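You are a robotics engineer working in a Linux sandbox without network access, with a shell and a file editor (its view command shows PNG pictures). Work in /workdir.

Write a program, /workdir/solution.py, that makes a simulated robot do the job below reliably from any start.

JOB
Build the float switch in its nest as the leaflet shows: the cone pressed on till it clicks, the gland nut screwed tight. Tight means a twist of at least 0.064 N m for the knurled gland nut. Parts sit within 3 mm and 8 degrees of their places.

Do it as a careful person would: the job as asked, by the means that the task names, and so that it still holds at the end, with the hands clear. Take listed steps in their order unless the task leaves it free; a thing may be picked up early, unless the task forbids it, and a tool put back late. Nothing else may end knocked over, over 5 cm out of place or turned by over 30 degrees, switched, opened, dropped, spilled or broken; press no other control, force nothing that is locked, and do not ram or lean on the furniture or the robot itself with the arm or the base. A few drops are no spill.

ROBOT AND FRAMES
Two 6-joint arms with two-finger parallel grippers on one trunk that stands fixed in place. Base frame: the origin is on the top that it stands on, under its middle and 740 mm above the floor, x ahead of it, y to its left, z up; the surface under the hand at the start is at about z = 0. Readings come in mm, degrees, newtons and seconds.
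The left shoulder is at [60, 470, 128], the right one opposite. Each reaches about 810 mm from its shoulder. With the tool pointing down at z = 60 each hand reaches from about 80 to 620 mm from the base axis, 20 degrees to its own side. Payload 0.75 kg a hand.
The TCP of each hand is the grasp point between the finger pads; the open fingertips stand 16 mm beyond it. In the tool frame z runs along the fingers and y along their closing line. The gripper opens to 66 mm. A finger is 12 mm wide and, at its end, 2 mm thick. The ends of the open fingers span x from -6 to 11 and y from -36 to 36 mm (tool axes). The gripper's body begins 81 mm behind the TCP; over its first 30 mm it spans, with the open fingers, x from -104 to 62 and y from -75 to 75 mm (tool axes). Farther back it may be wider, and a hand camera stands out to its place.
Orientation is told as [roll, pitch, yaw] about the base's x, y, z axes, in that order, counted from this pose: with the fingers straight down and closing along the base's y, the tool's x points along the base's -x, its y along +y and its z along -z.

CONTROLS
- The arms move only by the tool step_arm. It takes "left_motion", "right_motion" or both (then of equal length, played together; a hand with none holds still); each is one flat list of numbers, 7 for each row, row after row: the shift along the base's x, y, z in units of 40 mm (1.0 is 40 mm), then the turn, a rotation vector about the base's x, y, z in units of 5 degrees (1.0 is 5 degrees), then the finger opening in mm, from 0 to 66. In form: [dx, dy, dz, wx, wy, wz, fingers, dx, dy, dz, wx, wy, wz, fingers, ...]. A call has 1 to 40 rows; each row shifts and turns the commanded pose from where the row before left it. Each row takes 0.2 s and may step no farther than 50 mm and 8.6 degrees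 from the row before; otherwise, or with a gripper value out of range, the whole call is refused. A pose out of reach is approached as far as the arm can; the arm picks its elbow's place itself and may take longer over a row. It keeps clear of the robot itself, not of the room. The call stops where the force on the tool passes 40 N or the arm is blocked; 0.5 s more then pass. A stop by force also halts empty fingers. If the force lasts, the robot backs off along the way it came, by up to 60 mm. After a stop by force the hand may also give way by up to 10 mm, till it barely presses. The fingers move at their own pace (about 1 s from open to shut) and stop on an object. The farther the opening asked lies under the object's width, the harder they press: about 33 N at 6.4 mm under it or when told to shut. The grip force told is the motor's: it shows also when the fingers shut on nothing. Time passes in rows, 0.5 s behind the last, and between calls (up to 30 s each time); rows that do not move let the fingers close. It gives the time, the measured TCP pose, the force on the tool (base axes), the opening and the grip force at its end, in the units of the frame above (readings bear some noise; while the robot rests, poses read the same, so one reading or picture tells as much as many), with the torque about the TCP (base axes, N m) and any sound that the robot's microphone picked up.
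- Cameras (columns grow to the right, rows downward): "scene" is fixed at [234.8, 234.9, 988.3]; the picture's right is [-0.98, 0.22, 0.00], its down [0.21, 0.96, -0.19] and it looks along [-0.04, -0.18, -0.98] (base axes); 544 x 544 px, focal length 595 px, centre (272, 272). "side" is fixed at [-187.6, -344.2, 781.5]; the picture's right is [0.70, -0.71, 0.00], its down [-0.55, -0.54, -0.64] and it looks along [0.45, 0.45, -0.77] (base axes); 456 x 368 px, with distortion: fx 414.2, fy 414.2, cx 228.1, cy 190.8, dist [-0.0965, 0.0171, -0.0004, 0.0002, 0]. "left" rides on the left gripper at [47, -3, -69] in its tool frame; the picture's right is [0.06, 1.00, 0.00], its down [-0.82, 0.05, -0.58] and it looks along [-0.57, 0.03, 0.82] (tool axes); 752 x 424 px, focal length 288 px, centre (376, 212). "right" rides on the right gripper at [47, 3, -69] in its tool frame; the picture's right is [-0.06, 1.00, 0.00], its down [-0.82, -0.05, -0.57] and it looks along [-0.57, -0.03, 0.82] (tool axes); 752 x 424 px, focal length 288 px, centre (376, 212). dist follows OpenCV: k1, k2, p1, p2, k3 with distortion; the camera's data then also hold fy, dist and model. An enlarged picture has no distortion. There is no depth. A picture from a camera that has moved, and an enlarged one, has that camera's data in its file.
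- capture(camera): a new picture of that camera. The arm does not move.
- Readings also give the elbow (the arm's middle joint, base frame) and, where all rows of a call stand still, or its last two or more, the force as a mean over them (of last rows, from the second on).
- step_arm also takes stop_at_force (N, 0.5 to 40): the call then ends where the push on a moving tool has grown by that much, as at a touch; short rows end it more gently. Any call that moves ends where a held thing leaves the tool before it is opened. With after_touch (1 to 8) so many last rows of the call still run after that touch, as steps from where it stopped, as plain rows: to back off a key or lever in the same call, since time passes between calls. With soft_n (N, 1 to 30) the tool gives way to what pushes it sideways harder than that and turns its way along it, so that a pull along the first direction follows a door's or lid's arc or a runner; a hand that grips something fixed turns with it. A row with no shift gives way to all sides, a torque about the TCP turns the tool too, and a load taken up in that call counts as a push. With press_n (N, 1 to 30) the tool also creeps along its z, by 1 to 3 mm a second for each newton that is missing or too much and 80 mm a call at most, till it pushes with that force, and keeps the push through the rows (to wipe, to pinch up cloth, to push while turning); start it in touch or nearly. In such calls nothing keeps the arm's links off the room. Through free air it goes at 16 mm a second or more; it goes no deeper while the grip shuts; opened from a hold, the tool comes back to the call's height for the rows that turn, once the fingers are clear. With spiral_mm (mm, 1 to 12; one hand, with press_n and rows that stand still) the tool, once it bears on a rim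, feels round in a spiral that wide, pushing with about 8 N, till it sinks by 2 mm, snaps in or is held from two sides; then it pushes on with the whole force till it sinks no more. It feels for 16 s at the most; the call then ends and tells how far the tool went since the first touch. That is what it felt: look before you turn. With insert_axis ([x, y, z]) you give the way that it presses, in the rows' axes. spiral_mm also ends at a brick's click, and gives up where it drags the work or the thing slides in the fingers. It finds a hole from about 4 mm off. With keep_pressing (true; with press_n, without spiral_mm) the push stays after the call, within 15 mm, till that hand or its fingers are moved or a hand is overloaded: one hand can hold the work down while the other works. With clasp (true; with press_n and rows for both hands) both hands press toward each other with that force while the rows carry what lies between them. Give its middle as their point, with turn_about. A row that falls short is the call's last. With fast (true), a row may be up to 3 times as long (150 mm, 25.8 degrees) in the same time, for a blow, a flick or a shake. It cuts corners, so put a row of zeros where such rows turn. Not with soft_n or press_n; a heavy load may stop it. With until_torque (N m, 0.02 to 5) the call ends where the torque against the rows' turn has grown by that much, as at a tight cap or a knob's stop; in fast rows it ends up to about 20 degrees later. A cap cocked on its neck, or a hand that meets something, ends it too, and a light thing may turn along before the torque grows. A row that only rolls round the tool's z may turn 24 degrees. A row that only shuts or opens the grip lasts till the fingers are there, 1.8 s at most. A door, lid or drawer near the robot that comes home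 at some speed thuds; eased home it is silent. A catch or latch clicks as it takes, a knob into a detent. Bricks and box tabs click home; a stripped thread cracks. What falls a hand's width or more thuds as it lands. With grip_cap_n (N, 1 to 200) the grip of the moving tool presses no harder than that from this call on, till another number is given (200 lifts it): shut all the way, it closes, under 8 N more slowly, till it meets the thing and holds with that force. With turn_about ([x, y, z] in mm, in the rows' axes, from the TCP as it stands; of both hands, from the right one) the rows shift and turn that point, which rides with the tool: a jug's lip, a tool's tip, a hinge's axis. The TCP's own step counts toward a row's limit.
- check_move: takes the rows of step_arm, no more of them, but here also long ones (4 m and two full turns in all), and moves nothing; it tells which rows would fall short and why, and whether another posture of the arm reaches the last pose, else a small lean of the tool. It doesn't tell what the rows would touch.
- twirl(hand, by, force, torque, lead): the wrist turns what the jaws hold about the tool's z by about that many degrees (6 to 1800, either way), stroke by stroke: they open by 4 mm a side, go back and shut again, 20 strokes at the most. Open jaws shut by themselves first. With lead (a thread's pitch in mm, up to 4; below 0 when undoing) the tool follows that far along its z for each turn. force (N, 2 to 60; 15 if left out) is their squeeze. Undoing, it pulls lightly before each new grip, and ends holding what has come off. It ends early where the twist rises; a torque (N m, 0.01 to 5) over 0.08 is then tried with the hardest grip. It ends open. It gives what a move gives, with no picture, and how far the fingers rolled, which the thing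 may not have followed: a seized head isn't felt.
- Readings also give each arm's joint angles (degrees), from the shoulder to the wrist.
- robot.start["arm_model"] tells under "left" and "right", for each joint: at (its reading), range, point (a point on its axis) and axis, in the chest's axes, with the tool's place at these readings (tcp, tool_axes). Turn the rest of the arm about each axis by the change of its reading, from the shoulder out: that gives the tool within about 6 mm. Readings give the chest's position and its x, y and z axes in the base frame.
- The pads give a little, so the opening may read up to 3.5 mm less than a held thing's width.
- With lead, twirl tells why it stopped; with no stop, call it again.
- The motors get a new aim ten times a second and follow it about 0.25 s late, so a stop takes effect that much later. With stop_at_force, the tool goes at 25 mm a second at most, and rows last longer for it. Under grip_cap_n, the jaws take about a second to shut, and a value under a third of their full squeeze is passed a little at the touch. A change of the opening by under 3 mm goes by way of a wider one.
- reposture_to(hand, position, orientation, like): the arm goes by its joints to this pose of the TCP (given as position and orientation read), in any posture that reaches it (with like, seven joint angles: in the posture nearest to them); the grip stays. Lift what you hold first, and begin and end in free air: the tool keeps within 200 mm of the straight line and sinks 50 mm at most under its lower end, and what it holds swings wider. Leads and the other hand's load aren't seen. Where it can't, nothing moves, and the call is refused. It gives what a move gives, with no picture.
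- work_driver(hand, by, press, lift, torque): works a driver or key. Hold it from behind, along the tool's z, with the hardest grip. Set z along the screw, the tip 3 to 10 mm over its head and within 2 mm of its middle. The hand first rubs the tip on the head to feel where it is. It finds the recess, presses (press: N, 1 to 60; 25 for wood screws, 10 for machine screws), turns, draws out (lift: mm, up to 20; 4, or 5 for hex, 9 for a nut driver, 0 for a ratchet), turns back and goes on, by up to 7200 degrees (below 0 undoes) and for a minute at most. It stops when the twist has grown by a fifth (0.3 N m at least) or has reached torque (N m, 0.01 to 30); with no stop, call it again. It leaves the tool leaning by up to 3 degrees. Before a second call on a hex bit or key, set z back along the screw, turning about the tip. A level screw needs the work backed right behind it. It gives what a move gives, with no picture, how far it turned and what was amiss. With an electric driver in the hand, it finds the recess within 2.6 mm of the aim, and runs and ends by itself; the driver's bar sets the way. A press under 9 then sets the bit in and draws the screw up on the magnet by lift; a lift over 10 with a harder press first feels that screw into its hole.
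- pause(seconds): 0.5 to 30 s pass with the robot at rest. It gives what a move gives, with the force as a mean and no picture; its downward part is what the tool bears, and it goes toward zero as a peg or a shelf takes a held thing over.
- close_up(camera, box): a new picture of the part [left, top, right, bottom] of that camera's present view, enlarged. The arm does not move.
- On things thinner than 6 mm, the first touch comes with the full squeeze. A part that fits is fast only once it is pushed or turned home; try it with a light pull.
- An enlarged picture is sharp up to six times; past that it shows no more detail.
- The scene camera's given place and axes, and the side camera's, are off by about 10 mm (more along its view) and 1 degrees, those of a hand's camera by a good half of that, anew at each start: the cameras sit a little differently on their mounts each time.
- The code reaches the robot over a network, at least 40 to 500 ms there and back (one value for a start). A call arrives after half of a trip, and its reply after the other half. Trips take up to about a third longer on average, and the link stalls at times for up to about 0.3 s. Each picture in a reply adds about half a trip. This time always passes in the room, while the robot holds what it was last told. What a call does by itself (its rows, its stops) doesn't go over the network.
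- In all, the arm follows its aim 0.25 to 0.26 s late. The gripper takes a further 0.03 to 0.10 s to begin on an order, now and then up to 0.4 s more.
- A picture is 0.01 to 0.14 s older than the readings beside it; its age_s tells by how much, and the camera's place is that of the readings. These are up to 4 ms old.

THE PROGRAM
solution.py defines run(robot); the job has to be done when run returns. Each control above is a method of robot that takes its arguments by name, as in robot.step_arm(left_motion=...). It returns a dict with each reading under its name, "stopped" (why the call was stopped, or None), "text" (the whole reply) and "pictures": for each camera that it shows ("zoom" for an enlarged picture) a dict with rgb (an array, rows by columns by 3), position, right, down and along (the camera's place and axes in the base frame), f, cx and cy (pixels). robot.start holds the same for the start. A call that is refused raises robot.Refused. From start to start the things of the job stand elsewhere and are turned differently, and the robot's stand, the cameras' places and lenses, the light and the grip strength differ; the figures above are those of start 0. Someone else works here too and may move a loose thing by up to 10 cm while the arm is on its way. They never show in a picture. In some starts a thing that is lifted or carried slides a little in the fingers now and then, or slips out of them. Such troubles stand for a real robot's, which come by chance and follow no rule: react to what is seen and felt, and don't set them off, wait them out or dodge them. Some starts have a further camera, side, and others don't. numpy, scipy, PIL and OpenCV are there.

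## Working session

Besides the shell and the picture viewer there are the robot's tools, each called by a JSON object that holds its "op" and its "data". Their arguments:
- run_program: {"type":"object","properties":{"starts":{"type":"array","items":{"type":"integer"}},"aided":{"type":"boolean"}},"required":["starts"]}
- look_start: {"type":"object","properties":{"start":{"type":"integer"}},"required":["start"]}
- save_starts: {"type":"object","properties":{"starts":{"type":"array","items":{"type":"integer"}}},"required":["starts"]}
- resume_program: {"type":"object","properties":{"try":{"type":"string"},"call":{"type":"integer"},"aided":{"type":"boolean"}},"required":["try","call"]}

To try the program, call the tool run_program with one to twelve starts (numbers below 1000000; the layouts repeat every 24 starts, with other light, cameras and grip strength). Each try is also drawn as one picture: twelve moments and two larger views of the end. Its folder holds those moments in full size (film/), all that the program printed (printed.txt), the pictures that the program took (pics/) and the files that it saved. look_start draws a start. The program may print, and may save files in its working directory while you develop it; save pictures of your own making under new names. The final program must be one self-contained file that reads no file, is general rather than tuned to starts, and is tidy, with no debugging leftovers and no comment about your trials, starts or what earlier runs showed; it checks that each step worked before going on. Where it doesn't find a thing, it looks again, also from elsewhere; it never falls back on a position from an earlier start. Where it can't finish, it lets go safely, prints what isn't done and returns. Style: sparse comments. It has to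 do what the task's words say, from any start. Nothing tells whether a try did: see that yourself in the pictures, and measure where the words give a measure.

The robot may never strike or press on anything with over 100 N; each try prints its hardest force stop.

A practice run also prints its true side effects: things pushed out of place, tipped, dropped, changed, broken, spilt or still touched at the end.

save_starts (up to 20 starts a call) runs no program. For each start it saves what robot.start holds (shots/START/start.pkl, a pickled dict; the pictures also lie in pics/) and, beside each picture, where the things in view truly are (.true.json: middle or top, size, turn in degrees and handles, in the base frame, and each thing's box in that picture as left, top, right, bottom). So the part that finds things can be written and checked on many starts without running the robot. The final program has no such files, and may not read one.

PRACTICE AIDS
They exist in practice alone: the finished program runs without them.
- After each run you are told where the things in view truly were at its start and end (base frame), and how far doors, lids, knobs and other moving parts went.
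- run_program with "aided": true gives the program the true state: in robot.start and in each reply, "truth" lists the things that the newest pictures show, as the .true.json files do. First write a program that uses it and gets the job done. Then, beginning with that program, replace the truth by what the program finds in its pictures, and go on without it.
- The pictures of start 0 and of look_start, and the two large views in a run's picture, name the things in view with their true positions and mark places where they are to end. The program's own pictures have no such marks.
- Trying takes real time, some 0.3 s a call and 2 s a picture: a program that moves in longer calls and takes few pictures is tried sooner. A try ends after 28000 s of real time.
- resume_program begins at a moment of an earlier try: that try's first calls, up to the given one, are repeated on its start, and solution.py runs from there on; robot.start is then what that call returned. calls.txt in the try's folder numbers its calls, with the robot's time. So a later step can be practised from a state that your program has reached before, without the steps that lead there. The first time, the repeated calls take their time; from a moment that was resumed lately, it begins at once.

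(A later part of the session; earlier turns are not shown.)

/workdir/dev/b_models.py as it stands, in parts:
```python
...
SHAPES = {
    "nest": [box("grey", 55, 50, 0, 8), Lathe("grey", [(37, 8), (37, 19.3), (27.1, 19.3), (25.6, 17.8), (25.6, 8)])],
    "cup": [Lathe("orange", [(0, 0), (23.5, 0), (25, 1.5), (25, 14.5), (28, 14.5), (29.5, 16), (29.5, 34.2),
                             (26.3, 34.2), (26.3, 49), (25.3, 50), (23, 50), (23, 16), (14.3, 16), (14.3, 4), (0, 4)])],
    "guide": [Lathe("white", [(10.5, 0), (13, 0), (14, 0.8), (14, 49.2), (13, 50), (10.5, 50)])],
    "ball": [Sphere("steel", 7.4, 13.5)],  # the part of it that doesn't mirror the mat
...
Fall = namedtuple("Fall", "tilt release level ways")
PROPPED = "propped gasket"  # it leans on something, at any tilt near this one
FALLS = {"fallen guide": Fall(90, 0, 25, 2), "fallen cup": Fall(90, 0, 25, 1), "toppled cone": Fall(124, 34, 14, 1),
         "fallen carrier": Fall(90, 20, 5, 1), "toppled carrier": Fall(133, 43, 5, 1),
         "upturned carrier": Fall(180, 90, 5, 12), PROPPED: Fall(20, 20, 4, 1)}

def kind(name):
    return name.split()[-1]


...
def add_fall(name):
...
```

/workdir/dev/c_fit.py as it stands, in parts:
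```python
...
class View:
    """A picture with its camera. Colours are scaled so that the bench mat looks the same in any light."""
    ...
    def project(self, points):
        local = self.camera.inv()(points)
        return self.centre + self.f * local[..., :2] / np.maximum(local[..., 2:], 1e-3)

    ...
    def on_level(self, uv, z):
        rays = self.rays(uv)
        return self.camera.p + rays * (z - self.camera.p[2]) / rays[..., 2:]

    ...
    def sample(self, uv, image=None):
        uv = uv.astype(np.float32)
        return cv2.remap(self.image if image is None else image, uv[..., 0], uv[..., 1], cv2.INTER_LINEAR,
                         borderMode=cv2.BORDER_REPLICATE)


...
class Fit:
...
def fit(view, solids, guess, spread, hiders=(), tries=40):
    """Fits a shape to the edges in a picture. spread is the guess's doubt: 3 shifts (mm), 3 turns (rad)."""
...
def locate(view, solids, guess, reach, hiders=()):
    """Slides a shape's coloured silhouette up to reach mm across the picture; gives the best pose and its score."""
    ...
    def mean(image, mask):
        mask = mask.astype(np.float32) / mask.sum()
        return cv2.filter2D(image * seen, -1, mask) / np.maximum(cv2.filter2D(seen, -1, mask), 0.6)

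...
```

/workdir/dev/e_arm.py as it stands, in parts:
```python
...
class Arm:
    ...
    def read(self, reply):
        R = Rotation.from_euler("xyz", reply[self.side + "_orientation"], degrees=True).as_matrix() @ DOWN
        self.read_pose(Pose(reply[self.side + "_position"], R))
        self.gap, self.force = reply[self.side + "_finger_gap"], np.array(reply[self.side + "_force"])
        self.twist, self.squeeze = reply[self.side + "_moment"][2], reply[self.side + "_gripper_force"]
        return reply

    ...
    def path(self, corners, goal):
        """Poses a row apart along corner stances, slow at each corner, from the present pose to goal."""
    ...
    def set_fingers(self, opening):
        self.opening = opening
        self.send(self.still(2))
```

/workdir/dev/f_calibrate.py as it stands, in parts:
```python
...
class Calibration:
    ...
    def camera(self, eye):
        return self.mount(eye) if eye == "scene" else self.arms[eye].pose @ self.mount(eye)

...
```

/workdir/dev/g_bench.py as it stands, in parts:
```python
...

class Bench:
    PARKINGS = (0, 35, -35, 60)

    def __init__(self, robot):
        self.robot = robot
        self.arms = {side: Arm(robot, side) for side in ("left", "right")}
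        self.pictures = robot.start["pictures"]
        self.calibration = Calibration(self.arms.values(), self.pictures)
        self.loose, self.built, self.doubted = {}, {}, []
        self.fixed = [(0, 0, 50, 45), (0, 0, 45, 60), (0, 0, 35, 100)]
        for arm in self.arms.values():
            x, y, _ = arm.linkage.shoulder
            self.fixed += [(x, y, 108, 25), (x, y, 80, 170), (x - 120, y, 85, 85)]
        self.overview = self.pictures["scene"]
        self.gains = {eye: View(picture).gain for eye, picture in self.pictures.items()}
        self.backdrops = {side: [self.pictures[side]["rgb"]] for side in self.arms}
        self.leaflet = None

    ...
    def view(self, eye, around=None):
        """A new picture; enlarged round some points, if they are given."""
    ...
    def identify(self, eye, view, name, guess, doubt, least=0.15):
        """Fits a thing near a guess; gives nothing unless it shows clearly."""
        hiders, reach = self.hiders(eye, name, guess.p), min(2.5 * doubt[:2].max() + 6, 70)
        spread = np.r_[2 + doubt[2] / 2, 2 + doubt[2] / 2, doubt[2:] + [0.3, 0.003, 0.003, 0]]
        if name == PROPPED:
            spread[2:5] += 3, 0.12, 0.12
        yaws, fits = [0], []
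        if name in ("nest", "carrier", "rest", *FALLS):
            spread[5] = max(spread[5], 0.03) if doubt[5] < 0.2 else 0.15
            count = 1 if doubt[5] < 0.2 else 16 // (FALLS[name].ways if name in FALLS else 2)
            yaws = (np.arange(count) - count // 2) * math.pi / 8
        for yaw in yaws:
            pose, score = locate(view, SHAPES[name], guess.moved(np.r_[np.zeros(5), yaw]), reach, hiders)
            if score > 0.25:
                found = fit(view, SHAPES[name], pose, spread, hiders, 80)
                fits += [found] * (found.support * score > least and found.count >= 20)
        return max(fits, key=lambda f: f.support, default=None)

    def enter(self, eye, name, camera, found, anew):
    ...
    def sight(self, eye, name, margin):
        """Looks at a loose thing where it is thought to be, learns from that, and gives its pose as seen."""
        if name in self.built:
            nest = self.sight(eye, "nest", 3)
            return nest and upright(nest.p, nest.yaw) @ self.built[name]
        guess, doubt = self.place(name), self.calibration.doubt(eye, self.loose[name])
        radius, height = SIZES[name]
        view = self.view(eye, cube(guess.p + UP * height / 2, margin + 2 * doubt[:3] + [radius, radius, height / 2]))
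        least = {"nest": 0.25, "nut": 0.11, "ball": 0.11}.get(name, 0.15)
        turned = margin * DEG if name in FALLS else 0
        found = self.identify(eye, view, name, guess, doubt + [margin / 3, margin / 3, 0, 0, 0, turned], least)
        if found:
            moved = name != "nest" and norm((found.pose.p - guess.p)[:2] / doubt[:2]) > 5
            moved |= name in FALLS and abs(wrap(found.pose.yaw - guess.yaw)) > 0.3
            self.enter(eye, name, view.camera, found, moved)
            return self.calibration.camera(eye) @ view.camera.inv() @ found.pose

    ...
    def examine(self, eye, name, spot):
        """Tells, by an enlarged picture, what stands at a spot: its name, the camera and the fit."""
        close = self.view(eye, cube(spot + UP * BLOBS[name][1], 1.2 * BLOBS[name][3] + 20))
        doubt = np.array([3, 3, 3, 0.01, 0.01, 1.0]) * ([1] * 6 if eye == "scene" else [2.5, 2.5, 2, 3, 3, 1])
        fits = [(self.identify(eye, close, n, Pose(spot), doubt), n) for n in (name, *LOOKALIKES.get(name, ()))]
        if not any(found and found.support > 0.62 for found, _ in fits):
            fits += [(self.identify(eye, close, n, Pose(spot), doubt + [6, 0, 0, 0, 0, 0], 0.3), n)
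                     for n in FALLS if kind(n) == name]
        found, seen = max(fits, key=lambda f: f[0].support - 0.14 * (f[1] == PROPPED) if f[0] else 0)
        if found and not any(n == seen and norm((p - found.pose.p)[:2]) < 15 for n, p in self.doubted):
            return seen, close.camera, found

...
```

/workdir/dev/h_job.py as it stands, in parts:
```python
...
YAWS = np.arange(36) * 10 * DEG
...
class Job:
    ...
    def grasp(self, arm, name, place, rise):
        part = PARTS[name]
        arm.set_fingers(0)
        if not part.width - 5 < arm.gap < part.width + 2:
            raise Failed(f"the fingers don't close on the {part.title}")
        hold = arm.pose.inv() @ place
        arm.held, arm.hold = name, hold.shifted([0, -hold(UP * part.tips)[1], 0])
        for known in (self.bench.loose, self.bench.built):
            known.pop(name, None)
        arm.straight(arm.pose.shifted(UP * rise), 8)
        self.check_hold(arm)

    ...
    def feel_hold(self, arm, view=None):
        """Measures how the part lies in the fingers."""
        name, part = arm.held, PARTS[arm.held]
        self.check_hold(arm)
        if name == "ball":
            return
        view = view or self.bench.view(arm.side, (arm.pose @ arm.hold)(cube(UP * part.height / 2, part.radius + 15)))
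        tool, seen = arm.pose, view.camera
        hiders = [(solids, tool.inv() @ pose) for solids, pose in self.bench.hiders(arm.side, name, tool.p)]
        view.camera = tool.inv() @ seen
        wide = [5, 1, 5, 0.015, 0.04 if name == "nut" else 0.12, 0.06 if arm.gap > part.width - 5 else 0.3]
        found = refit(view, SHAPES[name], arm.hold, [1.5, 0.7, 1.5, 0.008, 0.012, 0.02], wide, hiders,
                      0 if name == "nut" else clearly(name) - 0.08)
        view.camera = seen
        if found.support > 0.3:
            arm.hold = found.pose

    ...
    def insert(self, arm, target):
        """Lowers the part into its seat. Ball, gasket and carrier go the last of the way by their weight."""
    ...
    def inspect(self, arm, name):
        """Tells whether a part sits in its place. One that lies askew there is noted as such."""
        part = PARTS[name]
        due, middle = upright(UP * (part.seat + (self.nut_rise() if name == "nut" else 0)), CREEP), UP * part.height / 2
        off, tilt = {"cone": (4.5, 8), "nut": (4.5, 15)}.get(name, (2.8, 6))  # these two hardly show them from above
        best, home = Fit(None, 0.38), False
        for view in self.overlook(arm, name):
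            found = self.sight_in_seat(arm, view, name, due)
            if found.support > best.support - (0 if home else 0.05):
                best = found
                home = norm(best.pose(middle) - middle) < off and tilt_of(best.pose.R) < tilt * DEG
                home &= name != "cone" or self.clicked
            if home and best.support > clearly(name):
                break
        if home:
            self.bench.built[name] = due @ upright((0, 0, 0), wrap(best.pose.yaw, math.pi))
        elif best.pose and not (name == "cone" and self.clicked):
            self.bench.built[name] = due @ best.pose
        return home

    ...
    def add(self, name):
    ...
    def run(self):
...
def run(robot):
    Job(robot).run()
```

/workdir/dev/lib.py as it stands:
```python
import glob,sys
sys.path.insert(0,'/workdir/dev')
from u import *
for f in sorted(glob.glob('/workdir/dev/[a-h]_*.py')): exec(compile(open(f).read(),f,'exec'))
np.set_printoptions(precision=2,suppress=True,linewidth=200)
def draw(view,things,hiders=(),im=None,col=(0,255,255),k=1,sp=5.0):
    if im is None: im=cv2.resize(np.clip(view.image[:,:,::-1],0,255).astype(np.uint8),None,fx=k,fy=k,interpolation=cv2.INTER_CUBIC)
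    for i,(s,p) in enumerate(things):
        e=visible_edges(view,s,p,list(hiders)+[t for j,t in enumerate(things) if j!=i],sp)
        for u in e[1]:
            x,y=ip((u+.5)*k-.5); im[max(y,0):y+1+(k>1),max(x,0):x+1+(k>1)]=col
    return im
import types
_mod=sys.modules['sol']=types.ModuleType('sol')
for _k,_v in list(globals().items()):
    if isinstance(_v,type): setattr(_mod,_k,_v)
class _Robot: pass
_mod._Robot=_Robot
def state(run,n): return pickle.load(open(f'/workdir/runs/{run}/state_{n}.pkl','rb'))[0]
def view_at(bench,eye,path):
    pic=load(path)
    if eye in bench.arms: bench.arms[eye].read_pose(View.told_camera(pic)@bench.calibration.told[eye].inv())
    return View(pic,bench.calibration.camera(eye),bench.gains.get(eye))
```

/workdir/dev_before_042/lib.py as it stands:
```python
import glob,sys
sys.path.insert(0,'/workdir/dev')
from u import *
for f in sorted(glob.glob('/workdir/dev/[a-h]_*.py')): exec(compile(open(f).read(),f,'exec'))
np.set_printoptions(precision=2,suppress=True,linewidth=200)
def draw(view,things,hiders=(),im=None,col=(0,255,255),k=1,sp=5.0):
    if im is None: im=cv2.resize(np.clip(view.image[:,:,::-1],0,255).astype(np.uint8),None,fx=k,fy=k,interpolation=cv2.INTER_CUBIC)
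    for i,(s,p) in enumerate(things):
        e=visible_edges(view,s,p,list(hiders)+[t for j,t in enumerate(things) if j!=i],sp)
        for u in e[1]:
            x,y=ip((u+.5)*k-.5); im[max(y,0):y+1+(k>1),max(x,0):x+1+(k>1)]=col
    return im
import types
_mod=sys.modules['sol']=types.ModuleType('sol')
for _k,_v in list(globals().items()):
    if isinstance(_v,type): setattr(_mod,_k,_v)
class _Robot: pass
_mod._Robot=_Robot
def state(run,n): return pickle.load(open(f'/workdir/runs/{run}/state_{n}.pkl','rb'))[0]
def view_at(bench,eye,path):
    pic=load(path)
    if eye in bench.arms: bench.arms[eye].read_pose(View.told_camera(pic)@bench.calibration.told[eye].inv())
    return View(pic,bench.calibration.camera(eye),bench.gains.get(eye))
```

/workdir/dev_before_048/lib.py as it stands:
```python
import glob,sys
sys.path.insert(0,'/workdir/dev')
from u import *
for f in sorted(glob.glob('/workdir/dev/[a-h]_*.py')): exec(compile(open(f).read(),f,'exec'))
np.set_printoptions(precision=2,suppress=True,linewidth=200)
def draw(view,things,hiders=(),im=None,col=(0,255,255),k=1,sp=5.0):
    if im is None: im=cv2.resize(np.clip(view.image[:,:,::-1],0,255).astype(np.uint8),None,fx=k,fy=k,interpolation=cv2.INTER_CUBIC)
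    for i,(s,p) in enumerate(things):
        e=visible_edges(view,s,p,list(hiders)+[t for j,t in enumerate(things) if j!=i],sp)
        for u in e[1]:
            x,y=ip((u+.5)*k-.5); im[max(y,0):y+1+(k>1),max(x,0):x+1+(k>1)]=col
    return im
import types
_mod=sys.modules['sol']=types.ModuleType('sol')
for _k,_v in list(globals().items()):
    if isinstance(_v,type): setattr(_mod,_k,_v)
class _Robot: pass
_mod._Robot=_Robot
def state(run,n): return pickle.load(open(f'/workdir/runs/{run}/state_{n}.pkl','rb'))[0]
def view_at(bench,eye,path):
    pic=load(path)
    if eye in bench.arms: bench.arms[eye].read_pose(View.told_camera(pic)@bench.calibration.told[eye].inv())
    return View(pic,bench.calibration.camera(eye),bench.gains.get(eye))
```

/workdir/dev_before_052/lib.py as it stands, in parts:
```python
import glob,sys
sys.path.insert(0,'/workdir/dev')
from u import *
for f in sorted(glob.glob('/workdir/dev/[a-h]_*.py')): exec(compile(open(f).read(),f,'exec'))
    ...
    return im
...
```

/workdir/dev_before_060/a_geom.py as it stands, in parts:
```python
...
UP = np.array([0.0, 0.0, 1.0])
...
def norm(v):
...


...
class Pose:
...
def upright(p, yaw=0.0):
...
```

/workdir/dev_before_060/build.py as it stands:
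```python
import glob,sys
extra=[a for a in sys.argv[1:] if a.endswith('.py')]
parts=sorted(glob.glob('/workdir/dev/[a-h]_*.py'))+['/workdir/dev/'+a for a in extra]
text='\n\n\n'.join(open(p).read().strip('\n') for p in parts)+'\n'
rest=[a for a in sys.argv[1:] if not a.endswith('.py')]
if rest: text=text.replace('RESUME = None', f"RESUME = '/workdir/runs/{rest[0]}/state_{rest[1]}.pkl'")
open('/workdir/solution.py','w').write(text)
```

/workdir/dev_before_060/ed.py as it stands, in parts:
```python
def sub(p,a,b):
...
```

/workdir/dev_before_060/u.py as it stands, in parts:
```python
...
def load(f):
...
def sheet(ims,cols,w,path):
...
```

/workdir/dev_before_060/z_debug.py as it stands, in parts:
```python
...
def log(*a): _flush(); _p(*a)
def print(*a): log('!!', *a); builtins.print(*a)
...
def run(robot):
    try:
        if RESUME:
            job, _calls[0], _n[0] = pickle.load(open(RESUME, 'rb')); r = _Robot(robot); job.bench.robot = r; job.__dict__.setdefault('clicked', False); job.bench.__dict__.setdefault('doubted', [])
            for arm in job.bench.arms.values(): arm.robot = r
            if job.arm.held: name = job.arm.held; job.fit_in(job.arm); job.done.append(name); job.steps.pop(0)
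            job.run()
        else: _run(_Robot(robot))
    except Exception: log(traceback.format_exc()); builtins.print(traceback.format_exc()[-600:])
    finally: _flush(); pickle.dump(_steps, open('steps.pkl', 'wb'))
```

```bash
cd /workdir; cat > dev/t28.py <<'E'
from lib import *
import re
from multiprocessing import Pool
FALLS.update({"upturned nut": Fall(180, 90, 9.5, 12), "fallen nut": Fall(90, 20, 9.5, 1)})
add_fall("upturned nut"); add_fall("fallen nut")
def small(im): 
    g=cv2.resize(cv2.cvtColor(im,cv2.COLOR_BGR2GRAY),(32,32),interpolation=cv2.INTER_AREA).astype(float).ravel(); g-=g.mean(); return g/np.linalg.norm(g)
def one(run):
    d=f'/workdir/runs/{run}'; out=[]
    pics=sorted(glob.glob(d+'/pics/*.png')); S=np.array([small(cv2.imread(p)) for p in pics])
    for l in open(d+'/log.txt'):
        m=re.match(r'\s+\[(\d+)\] nut sup ([\d.]+) n \d+ loc ([\d.]+) at \[(.*?)\]',l)
        if not m or float(m[3])==0: continue
        p=np.array(m[4].split(),float)
        if abs(p[2])>5 or float(m[2])<0.15: continue
        f=pics[np.argmax(S@small(cv2.imread(f'{d}/v{int(m[1]):03d}.jpg')))]
        pic=load(f); view=View(pic)
        if view.gain is None: continue
        eye='scene' if view.camera.p[2]>600 else 'hand%d'%view.camera.p[2]
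        guess=Pose(view.on_level(view.centre,10)*[1,1,0]); res=[]
        for n,yaws in (('nut',[0]),('upturned nut',[0]),('fallen nut',np.arange(16)*math.pi/8)):
            best=(0,0)
            for y in yaws:
                pose,sc=locate(view,SHAPES[n],upright(guess.p,y),15)
                r=fit(view,SHAPES[n],pose,[3,3,2,.02,.02,.15],(),80)
                best=max(best,(r.support,sc))
            res.append(f'{best[0]:.2f}/{best[1]:.2f}')
        out.append(f'{run} {m[1]} {eye} logged {m[2]} '+' '.join(res))
    return out
if __name__=='__main__':
    runs=[os.path.basename(r) for r in sorted(glob.glob('/workdir/runs/065_*')+glob.glob('/workdir/runs/067_*'))]
    with Pool(4) as P:
        for o in P.map(one,runs): print('\n'.join(o))
E
nproc; cd dev; time OMP_NUM_THREADS=1 python3 t28.py
```

```text
2
065_start446 8 scene logged 0.30 0.00/0.00 0.00/0.00 0.00/0.00
065_start446 9 scene logged 0.19 0.00/0.00 0.00/0.00 0.00/0.00
065_start446 10 scene logged 0.16 0.00/0.00 0.00/0.00 0.00/0.00
065_start446 66 hand145 logged 0.31 0.00/0.00 0.00/0.00 0.00/0.00
065_start446 67 hand112 logged 0.33 0.01/0.20 0.01/0.07 0.03/0.13
065_start447 8 scene logged 0.39 0.00/0.00 0.00/0.00 0.00/0.00
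065_start447 69 hand149 logged 0.41 0.04/0.05 0.03/0.04 0.11/0.05
065_start447 70 hand114 logged 0.43 0.17/0.33 0.13/0.27 0.18/0.29
065_start448 8 scene logged 0.36 0.00/0.00 0.00/0.00 0.00/0.00
065_start448 68 hand156 logged 0.32 0.00/0.00 0.00/0.00 0.00/0.00
065_start448 69 hand118 logged 0.32 0.00/0.00 0.00/0.00 0.00/0.00
065_start449 8 scene logged 0.36 0.00/0.00 0.00/0.00 0.00/0.00
065_start450 8 scene logged 0.32 0.00/0.00 0.00/0.00 0.00/0.00
065_start450 9 scene logged 0.15 0.00/0.00 0.00/0.00 0.00/0.00
065_start450 71 hand154 logged 0.28 0.00/0.00 0.00/0.00 0.00/0.00
065_start450 72 hand113 logged 0.35 0.13/0.40 0.04/0.32 0.10/0.35
065_start451 9 scene logged 0.44 0.00/0.00 0.00/0.00 0.00/0.00
065_start451 10 scene logged 0.18 0.00/0.00 0.00/0.00 0.00/0.00
065_start451 67 hand143 logged 0.24 0.00/0.00 0.00/0.00 0.00/0.00
065_start451 68 hand114 logged 0.28 0.05/0.23 0.02/0.13 0.09/0.11
065_start452 8 scene logged 0.43 0.00/0.00 0.00/0.00 0.00/0.00
065_start452 9 scene logged 0.17 0.00/0.00 0.00/0.00 0.00/0.00
065_start452 71 hand148 logged 0.31 0.00/0.00 0.00/0.00 0.00/0.00
065_start452 72 hand115 logged 0.36 0.09/0.34 0.10/0.25 0.19/0.25
065_start453 8 scene logged 0.34 0.02/0.01 0.00/0.00 0.04/0.00
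065_start453 66 hand155 logged 0.24 0.00/0.00 0.00/0.00 0.00/0.00
065_start453 67 hand116 logged 0.33 0.02/0.13 0.00/0.00 0.06/0.04
065_start454 8 scene logged 0.37 0.00/0.00 0.00/0.00 0.00/0.00
065_start454 10 scene logged 0.20 0.00/0.00 0.00/0.00 0.00/0.00
065_start454 66 hand148 logged 0.31 0.00/0.00 0.00/0.00 0.00/0.00
065_start454 67 hand112 logged 0.29 0.02/0.06 0.00/0.00 0.03/0.00
065_start455 8 scene logged 0.39 0.01/0.04 0.04/0.03 0.19/0.03
065_start455 10 scene logged 0.20 0.00/0.00 0.00/0.00 0.00/0.00
065_start455 66 hand145 logged 0.29 0.00/0.00 0.00/0.00 0.00/0.00
065_start455 67 hand108 logged 0.31 0.16/0.31 0.05/0.20 0.11/0.19
065_start456 8 scene logged 0.38 0.00/0.00 0.00/0.00 0.00/0.00
065_start456 10 scene logged 0.17 0.00/0.00 0.00/0.00 0.00/0.00
065_start456 69 hand138 logged 0.24 0.09/0.35 0.09/0.35 0.14/0.39
065_start456 70 hand103 logged 0.23 0.05/0.38 0.06/0.31 0.07/0.34
065_start456 73 hand112 logged 0.31 0.05/0.23 0.04/0.17 0.09/0.21
065_start456 74 hand150 logged 0.24 0.00/0.00 0.00/0.00 0.00/0.00
065_start456 75 hand118 logged 0.25 0.05/0.23 0.02/0.12 0.05/0.17
065_start457 8 scene logged 0.42 0.00/0.00 0.00/0.00 0.00/0.00
065_start457 66 hand140 logged 0.32 0.00/0.00 0.00/0.00 0.00/0.00
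065_start457 67 hand112 logged 0.37 0.01/0.03 0.00/0.00 0.00/0.00
067_start446 8 scene logged 0.30 0.00/0.00 0.00/0.00 0.00/0.00
067_start446 9 scene logged 0.19 0.00/0.00 0.00/0.00 0.00/0.00
067_start446 10 scene logged 0.16 0.00/0.00 0.00/0.00 0.00/0.00
067_start446 11 scene logged 0.15 0.00/0.00 0.00/0.00 0.00/0.00
067_start446 92 hand144 logged 0.32 0.00/0.00 0.00/0.00 0.00/0.00
067_start446 93 hand110 logged 0.36 0.02/0.26 0.01/0.13 0.04/0.18
067_start447 8 scene logged 0.39 0.00/0.00 0.00/0.00 0.00/0.00
067_start448 8 scene logged 0.36 0.00/0.00 0.00/0.00 0.00/0.00
067_start448 75 hand157 logged 0.35 0.00/0.00 0.00/0.00 0.00/0.00
067_start448 76 hand117 logged 0.33 0.01/0.01 0.00/0.00 0.00/0.00
067_start448 83 scene logged 0.45 0.00/0.00 0.00/0.00 0.00/0.00
067_start448 84 hand148 logged 0.29 0.11/0.13 0.07/0.13 0.21/0.11
067_start448 85 hand118 logged 0.22 0.00/0.01 0.00/0.01 0.02/0.01
067_start450 8 scene logged 0.33 0.00/0.00 0.00/0.00 0.00/0.00
067_start450 9 scene logged 0.15 0.00/0.00 0.00/0.00 0.00/0.00
067_start450 78 hand154 logged 0.28 0.00/0.00 0.00/0.00 0.00/0.00
067_start450 79 hand112 logged 0.34 0.13/0.38 0.04/0.32 0.09/0.37
067_start450 86 scene logged 0.30 0.00/0.00 0.00/0.00 0.00/0.00
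067_start450 87 scene logged 0.15 0.00/0.00 0.00/0.00 0.00/0.00
067_start450 90 hand130 logged 0.32 0.00/0.00 0.00/0.00 0.00/0.00
067_start450 91 hand105 logged 0.36 0.07/0.27 0.01/0.20 0.11/0.22
067_start451 9 scene logged 0.44 0.00/0.00 0.00/0.00 0.00/0.00
067_start451 10 scene logged 0.18 0.00/0.00 0.00/0.00 0.00/0.00
067_start451 116 hand146 logged 0.24 0.00/0.00 0.00/0.00 0.01/0.00
067_start451 117 hand111 logged 0.29 0.20/0.33 0.08/0.22 0.21/0.21
067_start452 8 scene logged 0.43 0.00/0.00 0.00/0.00 0.00/0.00
067_start452 9 scene logged 0.17 0.00/0.00 0.00/0.00 0.00/0.00
067_start452 11 scene logged 0.15 0.00/0.00 0.00/0.00 0.00/0.00
067_start452 90 hand146 logged 0.27 0.00/0.00 0.00/0.00 0.00/0.00
067_start452 91 hand114 logged 0.35 0.10/0.35 0.11/0.26 0.14/0.24
067_start452 98 scene logged 0.17 0.00/0.00 0.00/0.00 0.00/0.00
067_start452 99 scene logged 0.51 0.00/0.00 0.00/0.00 0.00/0.00
067_start452 100 hand137 logged 0.21 0.06/0.35 0.08/0.33 0.09/0.34
067_start452 101 hand104 logged 0.24 0.05/0.38 0.07/0.31 0.14/0.34
067_start452 102 scene logged 0.17 0.00/0.00 0.00/0.00 0.00/0.00
067_start452 104 scene logged 0.52 0.00/0.00 0.00/0.00 0.00/0.00
067_start452 105 scene logged 0.18 0.00/0.00 0.00/0.00 0.00/0.00
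067_start452 106 scene logged 0.17 0.00/0.00 0.00/0.00 0.00/0.00
067_start452 107 scene logged 0.52 0.00/0.00 0.00/0.00 0.00/0.00
067_start452 108 scene logged 0.50 0.00/0.00 0.00/0.00 0.00/0.00
067_start452 110 scene logged 0.17 0.00/0.00 0.00/0.00 0.00/0.00
067_start452 111 scene logged 0.51 0.00/0.00 0.00/0.00 0.00/0.00
067_start452 113 scene logged 0.18 0.00/0.00 0.00/0.00 0.00/0.00
067_start452 114 scene logged 0.17 0.00/0.00 0.00/0.00 0.00/0.00
067_start452 115 scene logged 0.52 0.00/0.00 0.00/0.00 0.00/0.00
067_start452 116 scene logged 0.50 0.00/0.00 0.00/0.00 0.00/0.00
067_start452 117 scene logged 0.53 0.00/0.00 0.00/0.00 0.00/0.00
067_start452 119 scene logged 0.17 0.00/0.00 0.00/0.00 0.00/0.00
067_start452 120 scene logged 0.52 0.00/0.00 0.00/0.00 0.00/0.00
067_start452 122 scene logged 0.19 0.00/0.00 0.00/0.00 0.00/0.00
067_start452 123 scene logged 0.17 0.00/0.00 0.00/0.00 0.00/0.00
067_start452 124 scene logged 0.51 0.00/0.00 0.00/0.00 0.00/0.00
067_start452 125 scene logged 0.50 0.00/0.00 0.00/0.00 0.00/0.00
067_start452 126 scene logged 0.53 0.00/0.00 0.00/0.00 0.00/0.00
067_start452 127 scene logged 0.17 0.00/0.00 0.00/0.00 0.00/0.00
067_start452 128 scene logged 0.51 0.00/0.00 0.00/0.00 0.00/0.00
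067_start452 130 scene logged 0.19 0.00/0.00 0.00/0.00 0.00/0.00
067_start452 131 scene logged 0.51 0.00/0.00 0.00/0.00 0.00/0.00
067_start452 132 scene logged 0.15 0.00/0.00 0.00/0.00 0.00/0.00
067_start452 133 scene logged 0.18 0.00/0.00 0.00/0.00 0.00/0.00
067_start452 134 scene logged 0.51 0.00/0.00 0.00/0.00 0.00/0.00
067_start452 138 hand298 logged 0.50 0.00/0.00 0.00/0.00 0.00/0.00
067_start452 139 hand298 logged 0.23 0.00/0.00 0.00/0.00 0.00/0.00
067_start452 140 hand298 logged 0.19 0.00/0.00 0.00/0.00 0.00/0.00
067_start452 142 hand296 logged 0.18 0.00/0.00 0.00/0.00 0.00/0.00
067_start452 146 hand299 logged 0.39 0.00/0.00 0.00/0.00 0.00/0.00
067_start452 147 hand299 logged 0.20 0.00/0.00 0.00/0.00 0.00/0.00
067_start452 148 hand299 logged 0.34 0.00/0.00 0.00/0.00 0.00/0.00
067_start452 150 hand297 logged 0.45 0.02/0.09 0.04/0.07 0.13/0.11
067_start452 151 hand297 logged 0.27 0.00/0.00 0.00/0.00 0.00/0.00
067_start452 152 hand297 logged 0.17 0.00/0.00 0.00/0.00 0.00/0.00
067_start452 154 hand368 logged 0.18 0.00/0.00 0.00/0.00 0.00/0.00
067_start452 157 hand297 logged 0.34 0.32/0.68 0.38/0.80 0.29/0.80
067_start452 158 hand297 logged 0.40 0.00/0.00 0.00/0.00 0.00/0.00
067_start452 159 hand297 logged 0.45 0.00/0.00 0.00/0.00 0.00/0.00
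067_start452 160 hand297 logged 0.16 0.00/0.00 0.00/0.00 0.00/0.00
067_start452 161 hand301 logged 0.43 0.00/0.00 0.00/0.00 0.00/0.00
067_start452 162 hand300 logged 0.18 0.00/0.00 0.00/0.00 0.00/0.00
067_start452 163 hand300 logged 0.31 0.00/0.00 0.00/0.00 0.00/0.00
067_start452 164 hand300 logged 0.30 0.00/0.00 0.00/0.00 0.00/0.00
067_start452 166 scene logged 0.17 0.00/0.00 0.00/0.00 0.00/0.00
067_start452 167 scene logged 0.51 0.00/0.00 0.00/0.00 0.00/0.00
067_start452 169 scene logged 0.18 0.00/0.00 0.00/0.00 0.00/0.00
067_start452 170 scene logged 0.17 0.00/0.00 0.00/0.00 0.00/0.00
067_start452 171 scene logged 0.52 0.00/0.00 0.00/0.00 0.00/0.00
067_start452 172 scene logged 0.50 0.00/0.00 0.00/0.00 0.00/0.00
067_start452 173 scene logged 0.53 0.00/0.00 0.00/0.00 0.00/0.00
067_start452 174 scene logged 0.17 0.00/0.00 0.00/0.00 0.00/0.00
067_start452 175 scene logged 0.50 0.00/0.00 0.00/0.00 0.00/0.00
067_start452 177 scene logged 0.18 0.00/0.00 0.00/0.00 0.00/0.00
067_start452 179 scene logged 0.52 0.00/0.00 0.00/0.00 0.00/0.00
067_start452 180 scene logged 0.18 0.00/0.00 0.00/0.00 0.00/0.00
067_start452 181 scene logged 0.50 0.00/0.00 0.00/0.00 0.00/0.00
067_start452 184 hand298 logged 0.50 0.00/0.00 0.00/0.00 0.00/0.00
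067_start452 185 hand298 logged 0.21 0.00/0.00 0.00/0.00 0.00/0.00
067_start452 186 hand298 logged 0.21 0.00/0.00 0.00/0.00 0.00/0.00
067_start452 187 hand298 logged 0.22 0.00/0.00 0.00/0.00 0.00/0.00
067_start452 188 hand299 logged 0.16 0.00/0.00 0.00/0.00 0.00/0.00
067_start452 192 hand296 logged 0.40 0.00/0.00 0.00/0.00 0.00/0.00
067_start452 193 hand296 logged 0.35 0.00/0.00 0.00/0.00 0.00/0.00
067_start452 194 hand296 logged 0.23 0.00/0.00 0.00/0.00 0.00/0.00
067_start452 195 hand296 logged 0.19 0.00/0.00 0.00/0.00 0.00/0.00
067_start452 196 hand298 logged 0.48 0.05/0.03 0.05/0.02 0.14/0.05
067_start452 197 hand298 logged 0.23 0.00/0.00 0.00/0.00 0.00/0.00
067_start452 198 hand298 logged 0.15 0.00/0.00 0.00/0.00 0.00/0.00
067_start452 200 hand366 logged 0.20 0.00/0.00 0.00/0.00 0.00/0.00
067_start452 204 scene logged 0.17 0.00/0.00 0.00/0.00 0.00/0.00
067_start452 205 scene logged 0.52 0.00/0.00 0.00/0.00 0.00/0.00
067_start452 206 scene logged 0.15 0.00/0.00 0.00/0.00 0.00/0.00
067_start452 207 scene logged 0.18 0.00/0.00 0.00/0.00 0.00/0.00
067_start452 208 scene logged 0.17 0.00/0.00 0.00/0.00 0.00/0.00
067_start452 209 scene logged 0.51 0.00/0.00 0.00/0.00 0.00/0.00
067_start452 210 scene logged 0.50 0.00/0.00 0.00/0.00 0.00/0.00
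067_start452 211 scene logged 0.53 0.00/0.00 0.00/0.00 0.00/0.00
067_start452 212 scene logged 0.17 0.00/0.00 0.00/0.00 0.00/0.00
067_start452 214 scene logged 0.51 0.00/0.00 0.00/0.00 0.00/0.00
067_start452 215 scene logged 0.18 0.00/0.00 0.00/0.00 0.00/0.00
067_start452 216 scene logged 0.16 0.00/0.00 0.00/0.00 0.00/0.00
067_start452 217 scene logged 0.50 0.00/0.00 0.00/0.00 0.00/0.00
067_start452 218 scene logged 0.18 0.00/0.00 0.00/0.00 0.00/0.00
067_start452 219 scene logged 0.51 0.00/0.00 0.00/0.00 0.00/0.00
067_start452 224 hand298 logged 0.46 0.00/0.00 0.00/0.00 0.00/0.00
067_start452 225 hand298 logged 0.20 0.00/0.00 0.00/0.00 0.00/0.00
067_start452 226 hand298 logged 0.19 0.00/0.00 0.00/0.00 0.00/0.00
067_start452 228 hand296 logged 0.17 0.00/0.00 0.00/0.00 0.00/0.00
067_start452 232 hand298 logged 0.38 0.00/0.00 0.00/0.00 0.00/0.00
067_start452 233 hand298 logged 0.37 0.00/0.00 0.00/0.00 0.00/0.00
067_start452 234 hand298 logged 0.22 0.00/0.00 0.00/0.00 0.00/0.00
067_start452 236 hand296 logged 0.41 0.02/0.12 0.04/0.10 0.12/0.15
067_start452 237 hand296 logged 0.18 0.00/0.00 0.00/0.00 0.00/0.00
067_start452 238 hand296 logged 0.15 0.00/0.00 0.00/0.00 0.00/0.00
067_start452 239 hand296 logged 0.17 0.00/0.00 0.00/0.00 0.00/0.00
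067_start452 240 hand368 logged 0.20 0.00/0.00 0.00/0.00 0.00/0.00
067_start452 244 hand298 logged 0.33 0.30/0.78 0.38/0.80 0.29/0.80
067_start452 245 hand298 logged 0.42 0.00/0.00 0.00/0.00 0.00/0.00
067_start452 246 hand299 logged 0.23 0.00/0.00 0.00/0.00 0.00/0.00
067_start452 247 hand299 logged 0.19 0.00/0.00 0.00/0.00 0.00/0.00
067_start452 248 hand298 logged 0.42 0.00/0.00 0.00/0.00 0.00/0.00
067_start452 249 hand298 logged 0.16 0.00/0.00 0.00/0.00 0.00/0.00
067_start452 250 hand297 logged 0.35 0.00/0.00 0.00/0.00 0.00/0.00
067_start452 251 hand297 logged 0.19 0.00/0.00 0.00/0.00 0.00/0.00
067_start452 252 scene logged 0.17 0.00/0.00 0.00/0.00 0.00/0.00
067_start452 253 scene logged 0.51 0.00/0.00 0.00/0.00 0.00/0.00
067_start452 254 hand123 logged 0.16 0.07/0.33 0.09/0.33 0.22/0.32
067_start452 255 hand101 logged 0.18 0.06/0.30 0.07/0.19 0.09/0.19
067_start452 258 hand114 logged 0.24 0.03/0.02 0.03/0.03 0.08/0.03
067_start452 259 hand145 logged 0.28 0.04/0.23 0.04/0.11 0.14/0.19
067_start452 260 hand114 logged 0.19 0.25/0.45 0.12/0.30 0.22/0.40
067_start453 8 scene logged 0.35 0.02/0.01 0.00/0.00 0.04/0.00
067_start454 8 scene logged 0.36 0.00/0.00 0.00/0.00 0.00/0.00
067_start454 10 scene logged 0.20 0.00/0.00 0.00/0.00 0.00/0.00
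067_start454 11 scene logged 0.15 0.00/0.00 0.00/0.00 0.00/0.00
067_start455 8 scene logged 0.39 0.01/0.04 0.04/0.03 0.19/0.03
067_start455 10 scene logged 0.20 0.00/0.00 0.00/0.00 0.00/0.00
067_start456 8 scene logged 0.38 0.00/0.00 0.00/0.00 0.00/0.00
067_start456 10 scene logged 0.17 0.00/0.00 0.00/0.00 0.00/0.00
067_start456 87 hand139 logged 0.26 0.09/0.32 0.09/0.32 0.14/0.33
067_start456 88 hand104 logged 0.19 0.05/0.37 0.05/0.17 0.07/0.26
067_start456 91 hand111 logged 0.33 0.06/0.20 0.06/0.17 0.14/0.19
067_start456 92 hand148 logged 0.26 0.00/0.00 0.00/0.00 0.00/0.00
067_start456 93 hand116 logged 0.29 0.11/0.33 0.04/0.21 0.07/0.27
real	1m8.295s
user	1m46.704s
sys	0m3.105s
```

```bash
cd /workdir; python3 - <<'E'
import sys; sys.path.insert(0,'dev')
from u import *
L=[('065_start447',8),('065_start447',69),('065_start447',70),('065_start456',70),('067_start452',99),('067_start452',100),('067_start452',101),('067_start452',260)]
sheet([cv2.imread(f'runs/{r}/v{n:03d}.jpg') for r,n in L],4,420,'pics/a.png')
E
cat runs/067_start452/printed.txt
```

```text
DROP cone [197. 127. 175.]
Mishap: the left arm was stopped on its way. Trying again.
The cone has slipped out of the fingers.
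Mishap: the cone had fallen over. Trying again.
Mishap: the cone had fallen over. Trying again.
DROP nut [191. 124. 157.]
Mishap: the left arm was stopped on its way. Trying again.
The gland nut has slipped out of the fingers.
Mishap: the left hand has met something. Trying again.
Mishap: no hand gets at the gland nut. Trying again.
Mishap: the nut isn't where it was. Trying again.
Mishap: the nut isn't where it was. Trying again.
Mishap: the nut isn't where it was. Trying again.
Mishap: the nut isn't where it was. Trying again.
Giving up: the left hand has met something. Not done: fitting the gland nut, tightening the gland nut.
While withdrawing: the left hand has met something.
```

View /workdir/pics/a.png

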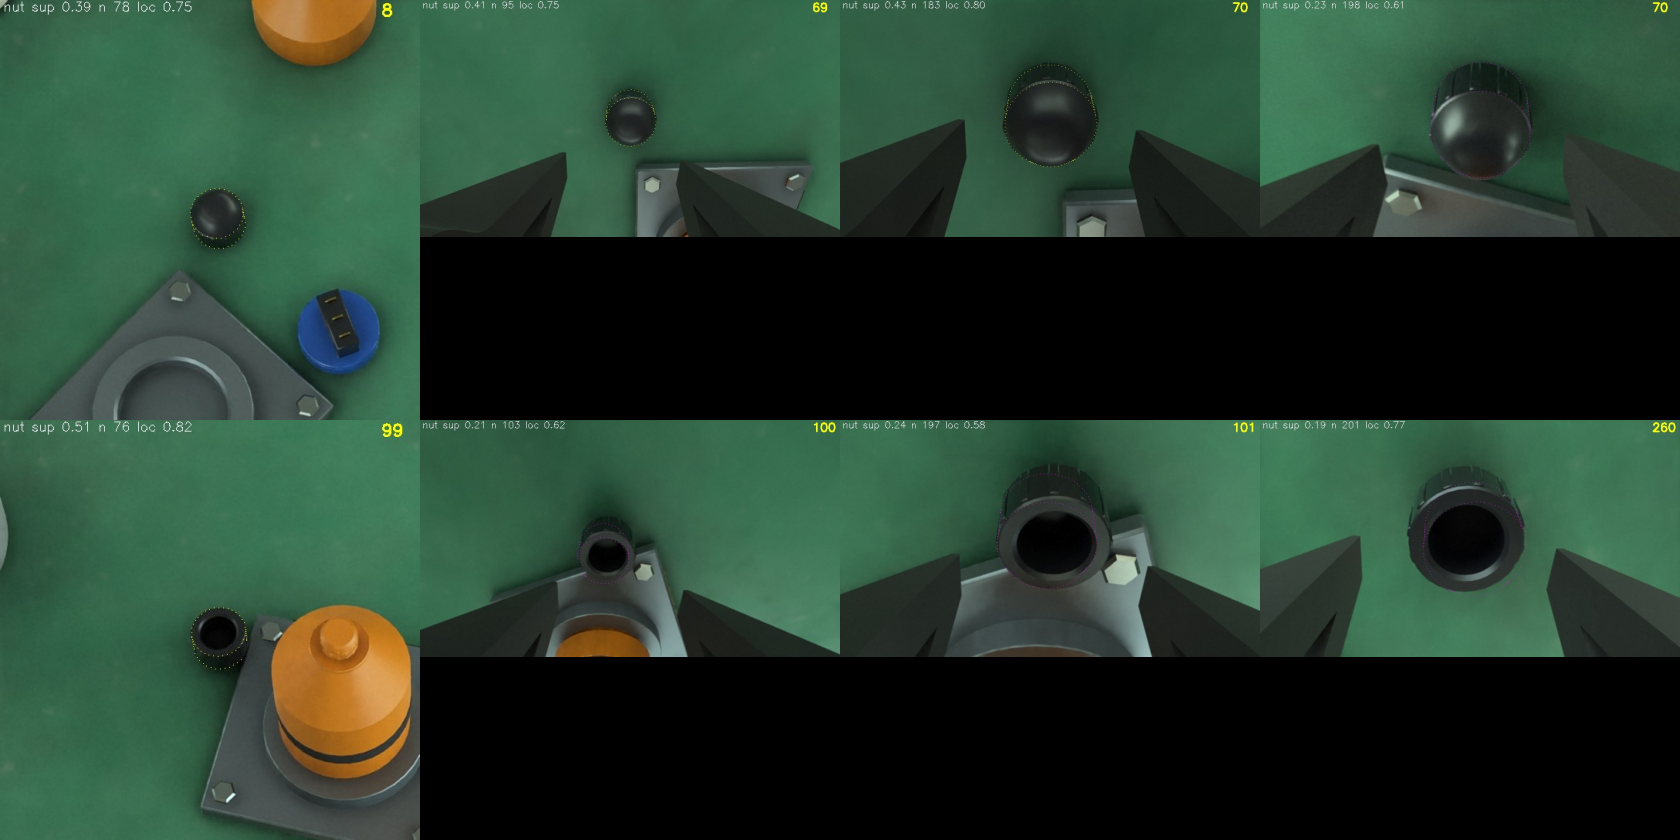

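```bash
cd /workdir; python3 - <<'E'
s=open('dev/t28.py').read()
s=s.replace("view.on_level(view.centre,10)","view.on_level(view.size/2,10)")
s=s.replace("float(m[2])<0.15: continue","float(m[2])<0.19 or float(m[3])<0.5 or int(m[1])>101: continue")
s=s.replace("best=max(best,(r.support,sc))","best=max(best,(r.support,sc,r.pose),key=lambda b:b[0])")
s=s.replace("            res.append(f'{best[0]:.2f}/{best[1]:.2f}')","""            res.append(f'{best[0]:.2f}/{best[1]:.2f}')
            if n!='fallen nut' and best[0]:
                ring=np.array([(math.cos(a), math.sin(a), 0) for a in YAWS])
                a,b=(np.median(view.sample(view.project(best[2].p+ring*r+UP*20)[None])[...,1]) for r in (3.5,10.3))
                res.append(f'({a:.0f},{b:.0f})')""")
s=s.replace("out.append(f'{run} {m[1]} {eye} logged {m[2]} '","out.append(f'{run[2]}/{run[-3:]} {m[1]} {eye[0]} '")
s=s.replace("glob.glob('/workdir/runs/067_*')","glob.glob('/workdir/runs/067_start4[45][82]')").replace("Pool(4)","Pool(2)")
open('dev/t28.py','w').write(s)
E
cd dev; time OMP_NUM_THREADS=1 python3 t28.py
```

```text
5/446 8 s 0.33/0.72 (42,46) 0.27/0.71 (42,45) 0.25/0.70
5/446 9 s 0.19/0.51 (49,50) 0.14/0.51 (49,49) 0.29/0.54
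5/446 66 h 0.42/0.73 (41,60) 0.27/0.71 (40,45) 0.24/0.72
5/446 67 h 0.37/0.71 (36,73) 0.23/0.69 (34,50) 0.22/0.72
5/447 8 s 0.42/0.69 (47,58) 0.31/0.68 (46,44) 0.27/0.67
5/447 69 h 0.43/0.64 (42,64) 0.22/0.58 (52,82) 0.22/0.61
5/447 70 h 0.44/0.57 (42,86) 0.11/0.52 (44,69) 0.17/0.59
5/448 8 s 0.31/0.62 (42,68) 0.21/0.61 (43,51) 0.20/0.62
5/448 68 h 0.39/0.69 (39,58) 0.22/0.64 (40,78) 0.26/0.67
5/448 69 h 0.37/0.65 (36,67) 0.21/0.59 (38,47) 0.25/0.61
5/449 8 s 0.37/0.63 (43,61) 0.31/0.62 (43,45) 0.24/0.63
5/450 8 s 0.34/0.65 (40,51) 0.30/0.65 (41,43) 0.25/0.65
5/450 71 h 0.35/0.73 (39,60) 0.23/0.72 (38,43) 0.23/0.74
5/450 72 h 0.39/0.69 (32,91) 0.25/0.69 (34,50) 0.20/0.71
5/451 9 s 0.41/0.65 (48,50) 0.30/0.64 (49,45) 0.23/0.66
5/451 67 h 0.29/0.72 (47,52) 0.17/0.66 (40,38) 0.20/0.68
5/451 68 h 0.20/0.64 (57,69) 0.15/0.59 (41,43) 0.20/0.61
5/452 8 s 0.43/0.65 (45,62) 0.30/0.64 (46,45) 0.23/0.64
5/452 71 h 0.32/0.70 (42,56) 0.24/0.66 (41,44) 0.22/0.69
5/452 72 h 0.35/0.64 (42,76) 0.23/0.63 (39,47) 0.20/0.63
5/453 8 s 0.36/0.68 (42,62) 0.30/0.68 (43,43) 0.25/0.64
5/453 66 h 0.28/0.75 (42,44) 0.26/0.77 (42,41) 0.25/0.74
5/453 67 h 0.30/0.67 (40,61) 0.21/0.68 (39,43) 0.25/0.70
5/454 8 s 0.38/0.72 (43,67) 0.30/0.71 (45,42) 0.24/0.71
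5/454 10 s 0.21/0.53 (49,49) 0.12/0.52 (49,49) 0.21/0.53
5/454 66 h 0.27/0.62 (45,56) 0.20/0.57 (52,84) 0.14/0.61
5/454 67 h 0.25/0.56 (42,67) 0.11/0.50 (62,103) 0.18/0.53
5/455 8 s 0.40/0.65 (47,53) 0.30/0.63 (44,41) 0.24/0.63
5/455 10 s 0.21/0.51 (48,48) 0.15/0.51 (48,48) 0.45/0.52
5/455 66 h 0.14/0.54 (43,90) 0.09/0.49 (47,60) 0.14/0.52
5/455 67 h 0.11/0.51 (42,100) 0.09/0.46 (37,88) 0.13/0.48
5/456 8 s 0.34/0.74 (52,78) 0.26/0.73 (44,44) 0.19/0.70
5/456 69 h 0.23/0.63 (39,62) 0.15/0.60 (42,49) 0.15/0.61
5/456 70 h 0.18/0.49 (38,68) 0.12/0.47 (46,66) 0.16/0.47
5/456 73 h 0.26/0.67 (39,79) 0.19/0.65 (43,48) 0.22/0.64
5/456 74 h 0.22/0.74 (48,47) 0.16/0.68 (38,38) 0.19/0.70
5/456 75 h 0.23/0.72 (51,61) 0.12/0.65 (38,46) 0.18/0.68
5/457 8 s 0.44/0.63 (47,63) 0.31/0.62 (47,47) 0.32/0.64
5/457 66 h 0.32/0.64 (42,65) 0.16/0.58 (45,87) 0.23/0.61
5/457 67 h 0.34/0.63 (42,75) 0.23/0.58 (38,45) 0.23/0.61
7/448 8 s 0.31/0.62 (42,67) 0.21/0.61 (43,51) 0.20/0.62
7/448 75 h 0.41/0.70 (39,58) 0.25/0.65 (39,50) 0.26/0.67
7/448 76 h 0.36/0.65 (35,70) 0.26/0.59 (36,43) 0.24/0.62
7/448 83 s 0.47/0.80 (4,45) 0.45/0.80 (4,45) 0.29/0.77
7/448 84 h 0.43/0.82 (4,47) 0.47/0.81 (4,45) 0.33/0.79
7/448 85 h 0.39/0.74 (3,58) 0.38/0.79 (3,51) 0.24/0.76
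7/452 8 s 0.43/0.65 (45,62) 0.30/0.64 (46,45) 0.23/0.64
7/452 90 h 0.27/0.71 (42,59) 0.23/0.67 (41,43) 0.20/0.71
7/452 91 h 0.35/0.66 (39,72) 0.23/0.64 (37,45) 0.23/0.69
7/452 99 s 0.50/0.77 (4,41) 0.52/0.77 (5,40) 0.34/0.74
7/452 100 h 0.25/0.55 (5,55) 0.26/0.55 (3,65) 0.22/0.54
7/452 101 h 0.26/0.60 (10,62) 0.34/0.61 (3,63) 0.20/0.58
real	0m29.652s
user	0m48.731s
sys	0m0.692s
```

```bash
cd /workdir; rm -rf dev_before_068; mkdir dev_before_068; cp dev/[a-h]_*.py dev_before_068/; python3 - <<'E'
exec(open('/workdir/dev/ed.py').read())
sub('b_models.py','''         "upturned carrier": Fall(180, 90, 5, 12), PROPPED: Fall(20, 20, 4, 1)}''','''         "upturned carrier": Fall(180, 90, 5, 12), "fallen nut": Fall(90, 20, 9, 1),
         "upturned nut": Fall(180, 90, 9, 12), PROPPED: Fall(20, 20, 4, 1)}''')
sub('g_bench.py','''class Bench:
''','''def shows_bore(view, pose):
    """Tells whether the gland nut stands with its dark bore upward."""
    ring = np.array([(3.5 * math.cos(a), 3.5 * math.sin(a), 20) for a in range(7)])
    return np.median(view.sample(view.project(pose.p + ring)[None])[..., 1]) < 18


class Bench:
''')
sub('g_bench.py','''        return max(fits, key=lambda f: f.support, default=None)
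''','''        if name in ("nut", "upturned nut"):
            fits = [found for found in fits if shows_bore(view, found.pose) == (name in FALLS)]
        return max(fits, key=lambda f: f.support, default=None)
''')
sub('g_bench.py','''"ball": 0.11}.get(name, 0.15)''','''"ball": 0.11}.get(kind(name), 0.15)''')
sub('g_bench.py','''        if not any(found and found.support > 0.62 for found, _ in fits):
            fits += [(self.identify(eye, close, n, Pose(spot), doubt + [6, 0, 0, 0, 0, 0], 0.3), n)
''','''        if name in self.handled if name == "nut" else not any(found and found.support > 0.62 for found, _ in fits):
            least = 0.2 if name == "nut" else 0.3
            fits += [(self.identify(eye, close, n, Pose(spot), doubt + [6, 0, 0, 0, 0, 0], least), n)
''')
sub('g_bench.py','''        self.loose, self.built, self.doubted = {}, {}, []
''','''        self.loose, self.built, self.doubted, self.handled = {}, {}, [], set()
''')
sub('h_job.py','''        arm.set_fingers(0)
        if not part.width - 5 < arm.gap < part.width + 2:
            raise''','''        arm.set_fingers(0)
        self.bench.handled.add(name)
        if not part.width - 5 < arm.gap < part.width + 2:
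            if arm.gap < 7:
                self.bench.built.pop(name, None)
            raise''')
sub('h_job.py','''        if name == "ball":
            return
        view = view or''','''        if name in ("ball", "fallen nut", "upturned nut"):
            return
        view = view or''')
sub('h_job.py','''        elif best.pose and not (name == "cone" and self.clicked):''','''        elif best.pose and best.pose(middle)[2] > middle[2] - 8 and not (name == "cone" and self.clicked):''')
sub('z_debug.py',"job.bench.__dict__.setdefault('doubted', [])","job.bench.__dict__.setdefault('doubted', []); job.bench.__dict__.setdefault('handled', {'nut'} if job.carried == 'nut' else set())")
E
python3 dev/build.py z_debug.py 067_start448 247; awk 'length>120' dev/[a-h]_*.py
```

```text
(no output)
```

{"op": "resume_program", "data": {"try": "067_start448", "call": 247}}

```text
start 448: the program ran to its end; ended at 1001 s after 396 calls; force stops 0; side effects: none; picture: runs/068_start448/film.png
truly, at the start (base frame, mm): float cup middle [155.0, -76.0, 25.0], turned -41.0 degrees; ball guide middle [-36.0, -226.0, 25.0], turned 136.0 degrees; steel ball middle [40.0, -91.0, 10.0], turned -3.0 degrees; microswitch carrier middle [183.0, -301.0, 13.0], turned -25.0 degrees; float gasket middle [74.0, 219.0, 4.0], turned 102.0 degrees; float cone middle [135.0, 309.0, 30.0], turned 11.0 degrees; knurled gland nut middle [20.0, 141.0, 11.0], turned 65.0 degrees; ball rest middle [150.0, -220.0, 6.0], turned 90.0 degrees
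truly, at the end (base frame, mm): float cup middle [100.0, 20.0, 33.0], turned -11.0 degrees; ball guide middle [100.0, 20.0, 36.0], turned 90.0 degrees; steel ball middle [100.0, 20.0, 21.0], turned 161.0 degrees; microswitch carrier middle [100.0, 20.0, 66.0], turned -75.0 degrees; float gasket middle [101.0, 20.0, 46.0], turned -134.0 degrees; float cone middle [100.0, 20.0, 80.0], turned -8.0 degrees; knurled gland nut middle [204.0, 74.0, 12.0], turned 98.0 degrees; ball rest middle [150.0, -220.0, 6.0], turned 90.0 degrees
Mishap: the gland nut had fallen over. Trying again.
Mishap: the fallen nut isn't where it was. Trying again.
Mishap: the fallen nut isn't where it was. Trying again.
Mishap: the gland nut had fallen over. Trying again.
Mishap: the gland nut doesn't sit in its place. Trying again.
Mishap: the gland nut doesn't go home. Trying again.
Mishap: the nut isn't where it was. Trying again.
Giving up: the fallen nut isn't where it was. Not done: fitting the gland nut, tightening the gland nut.
```

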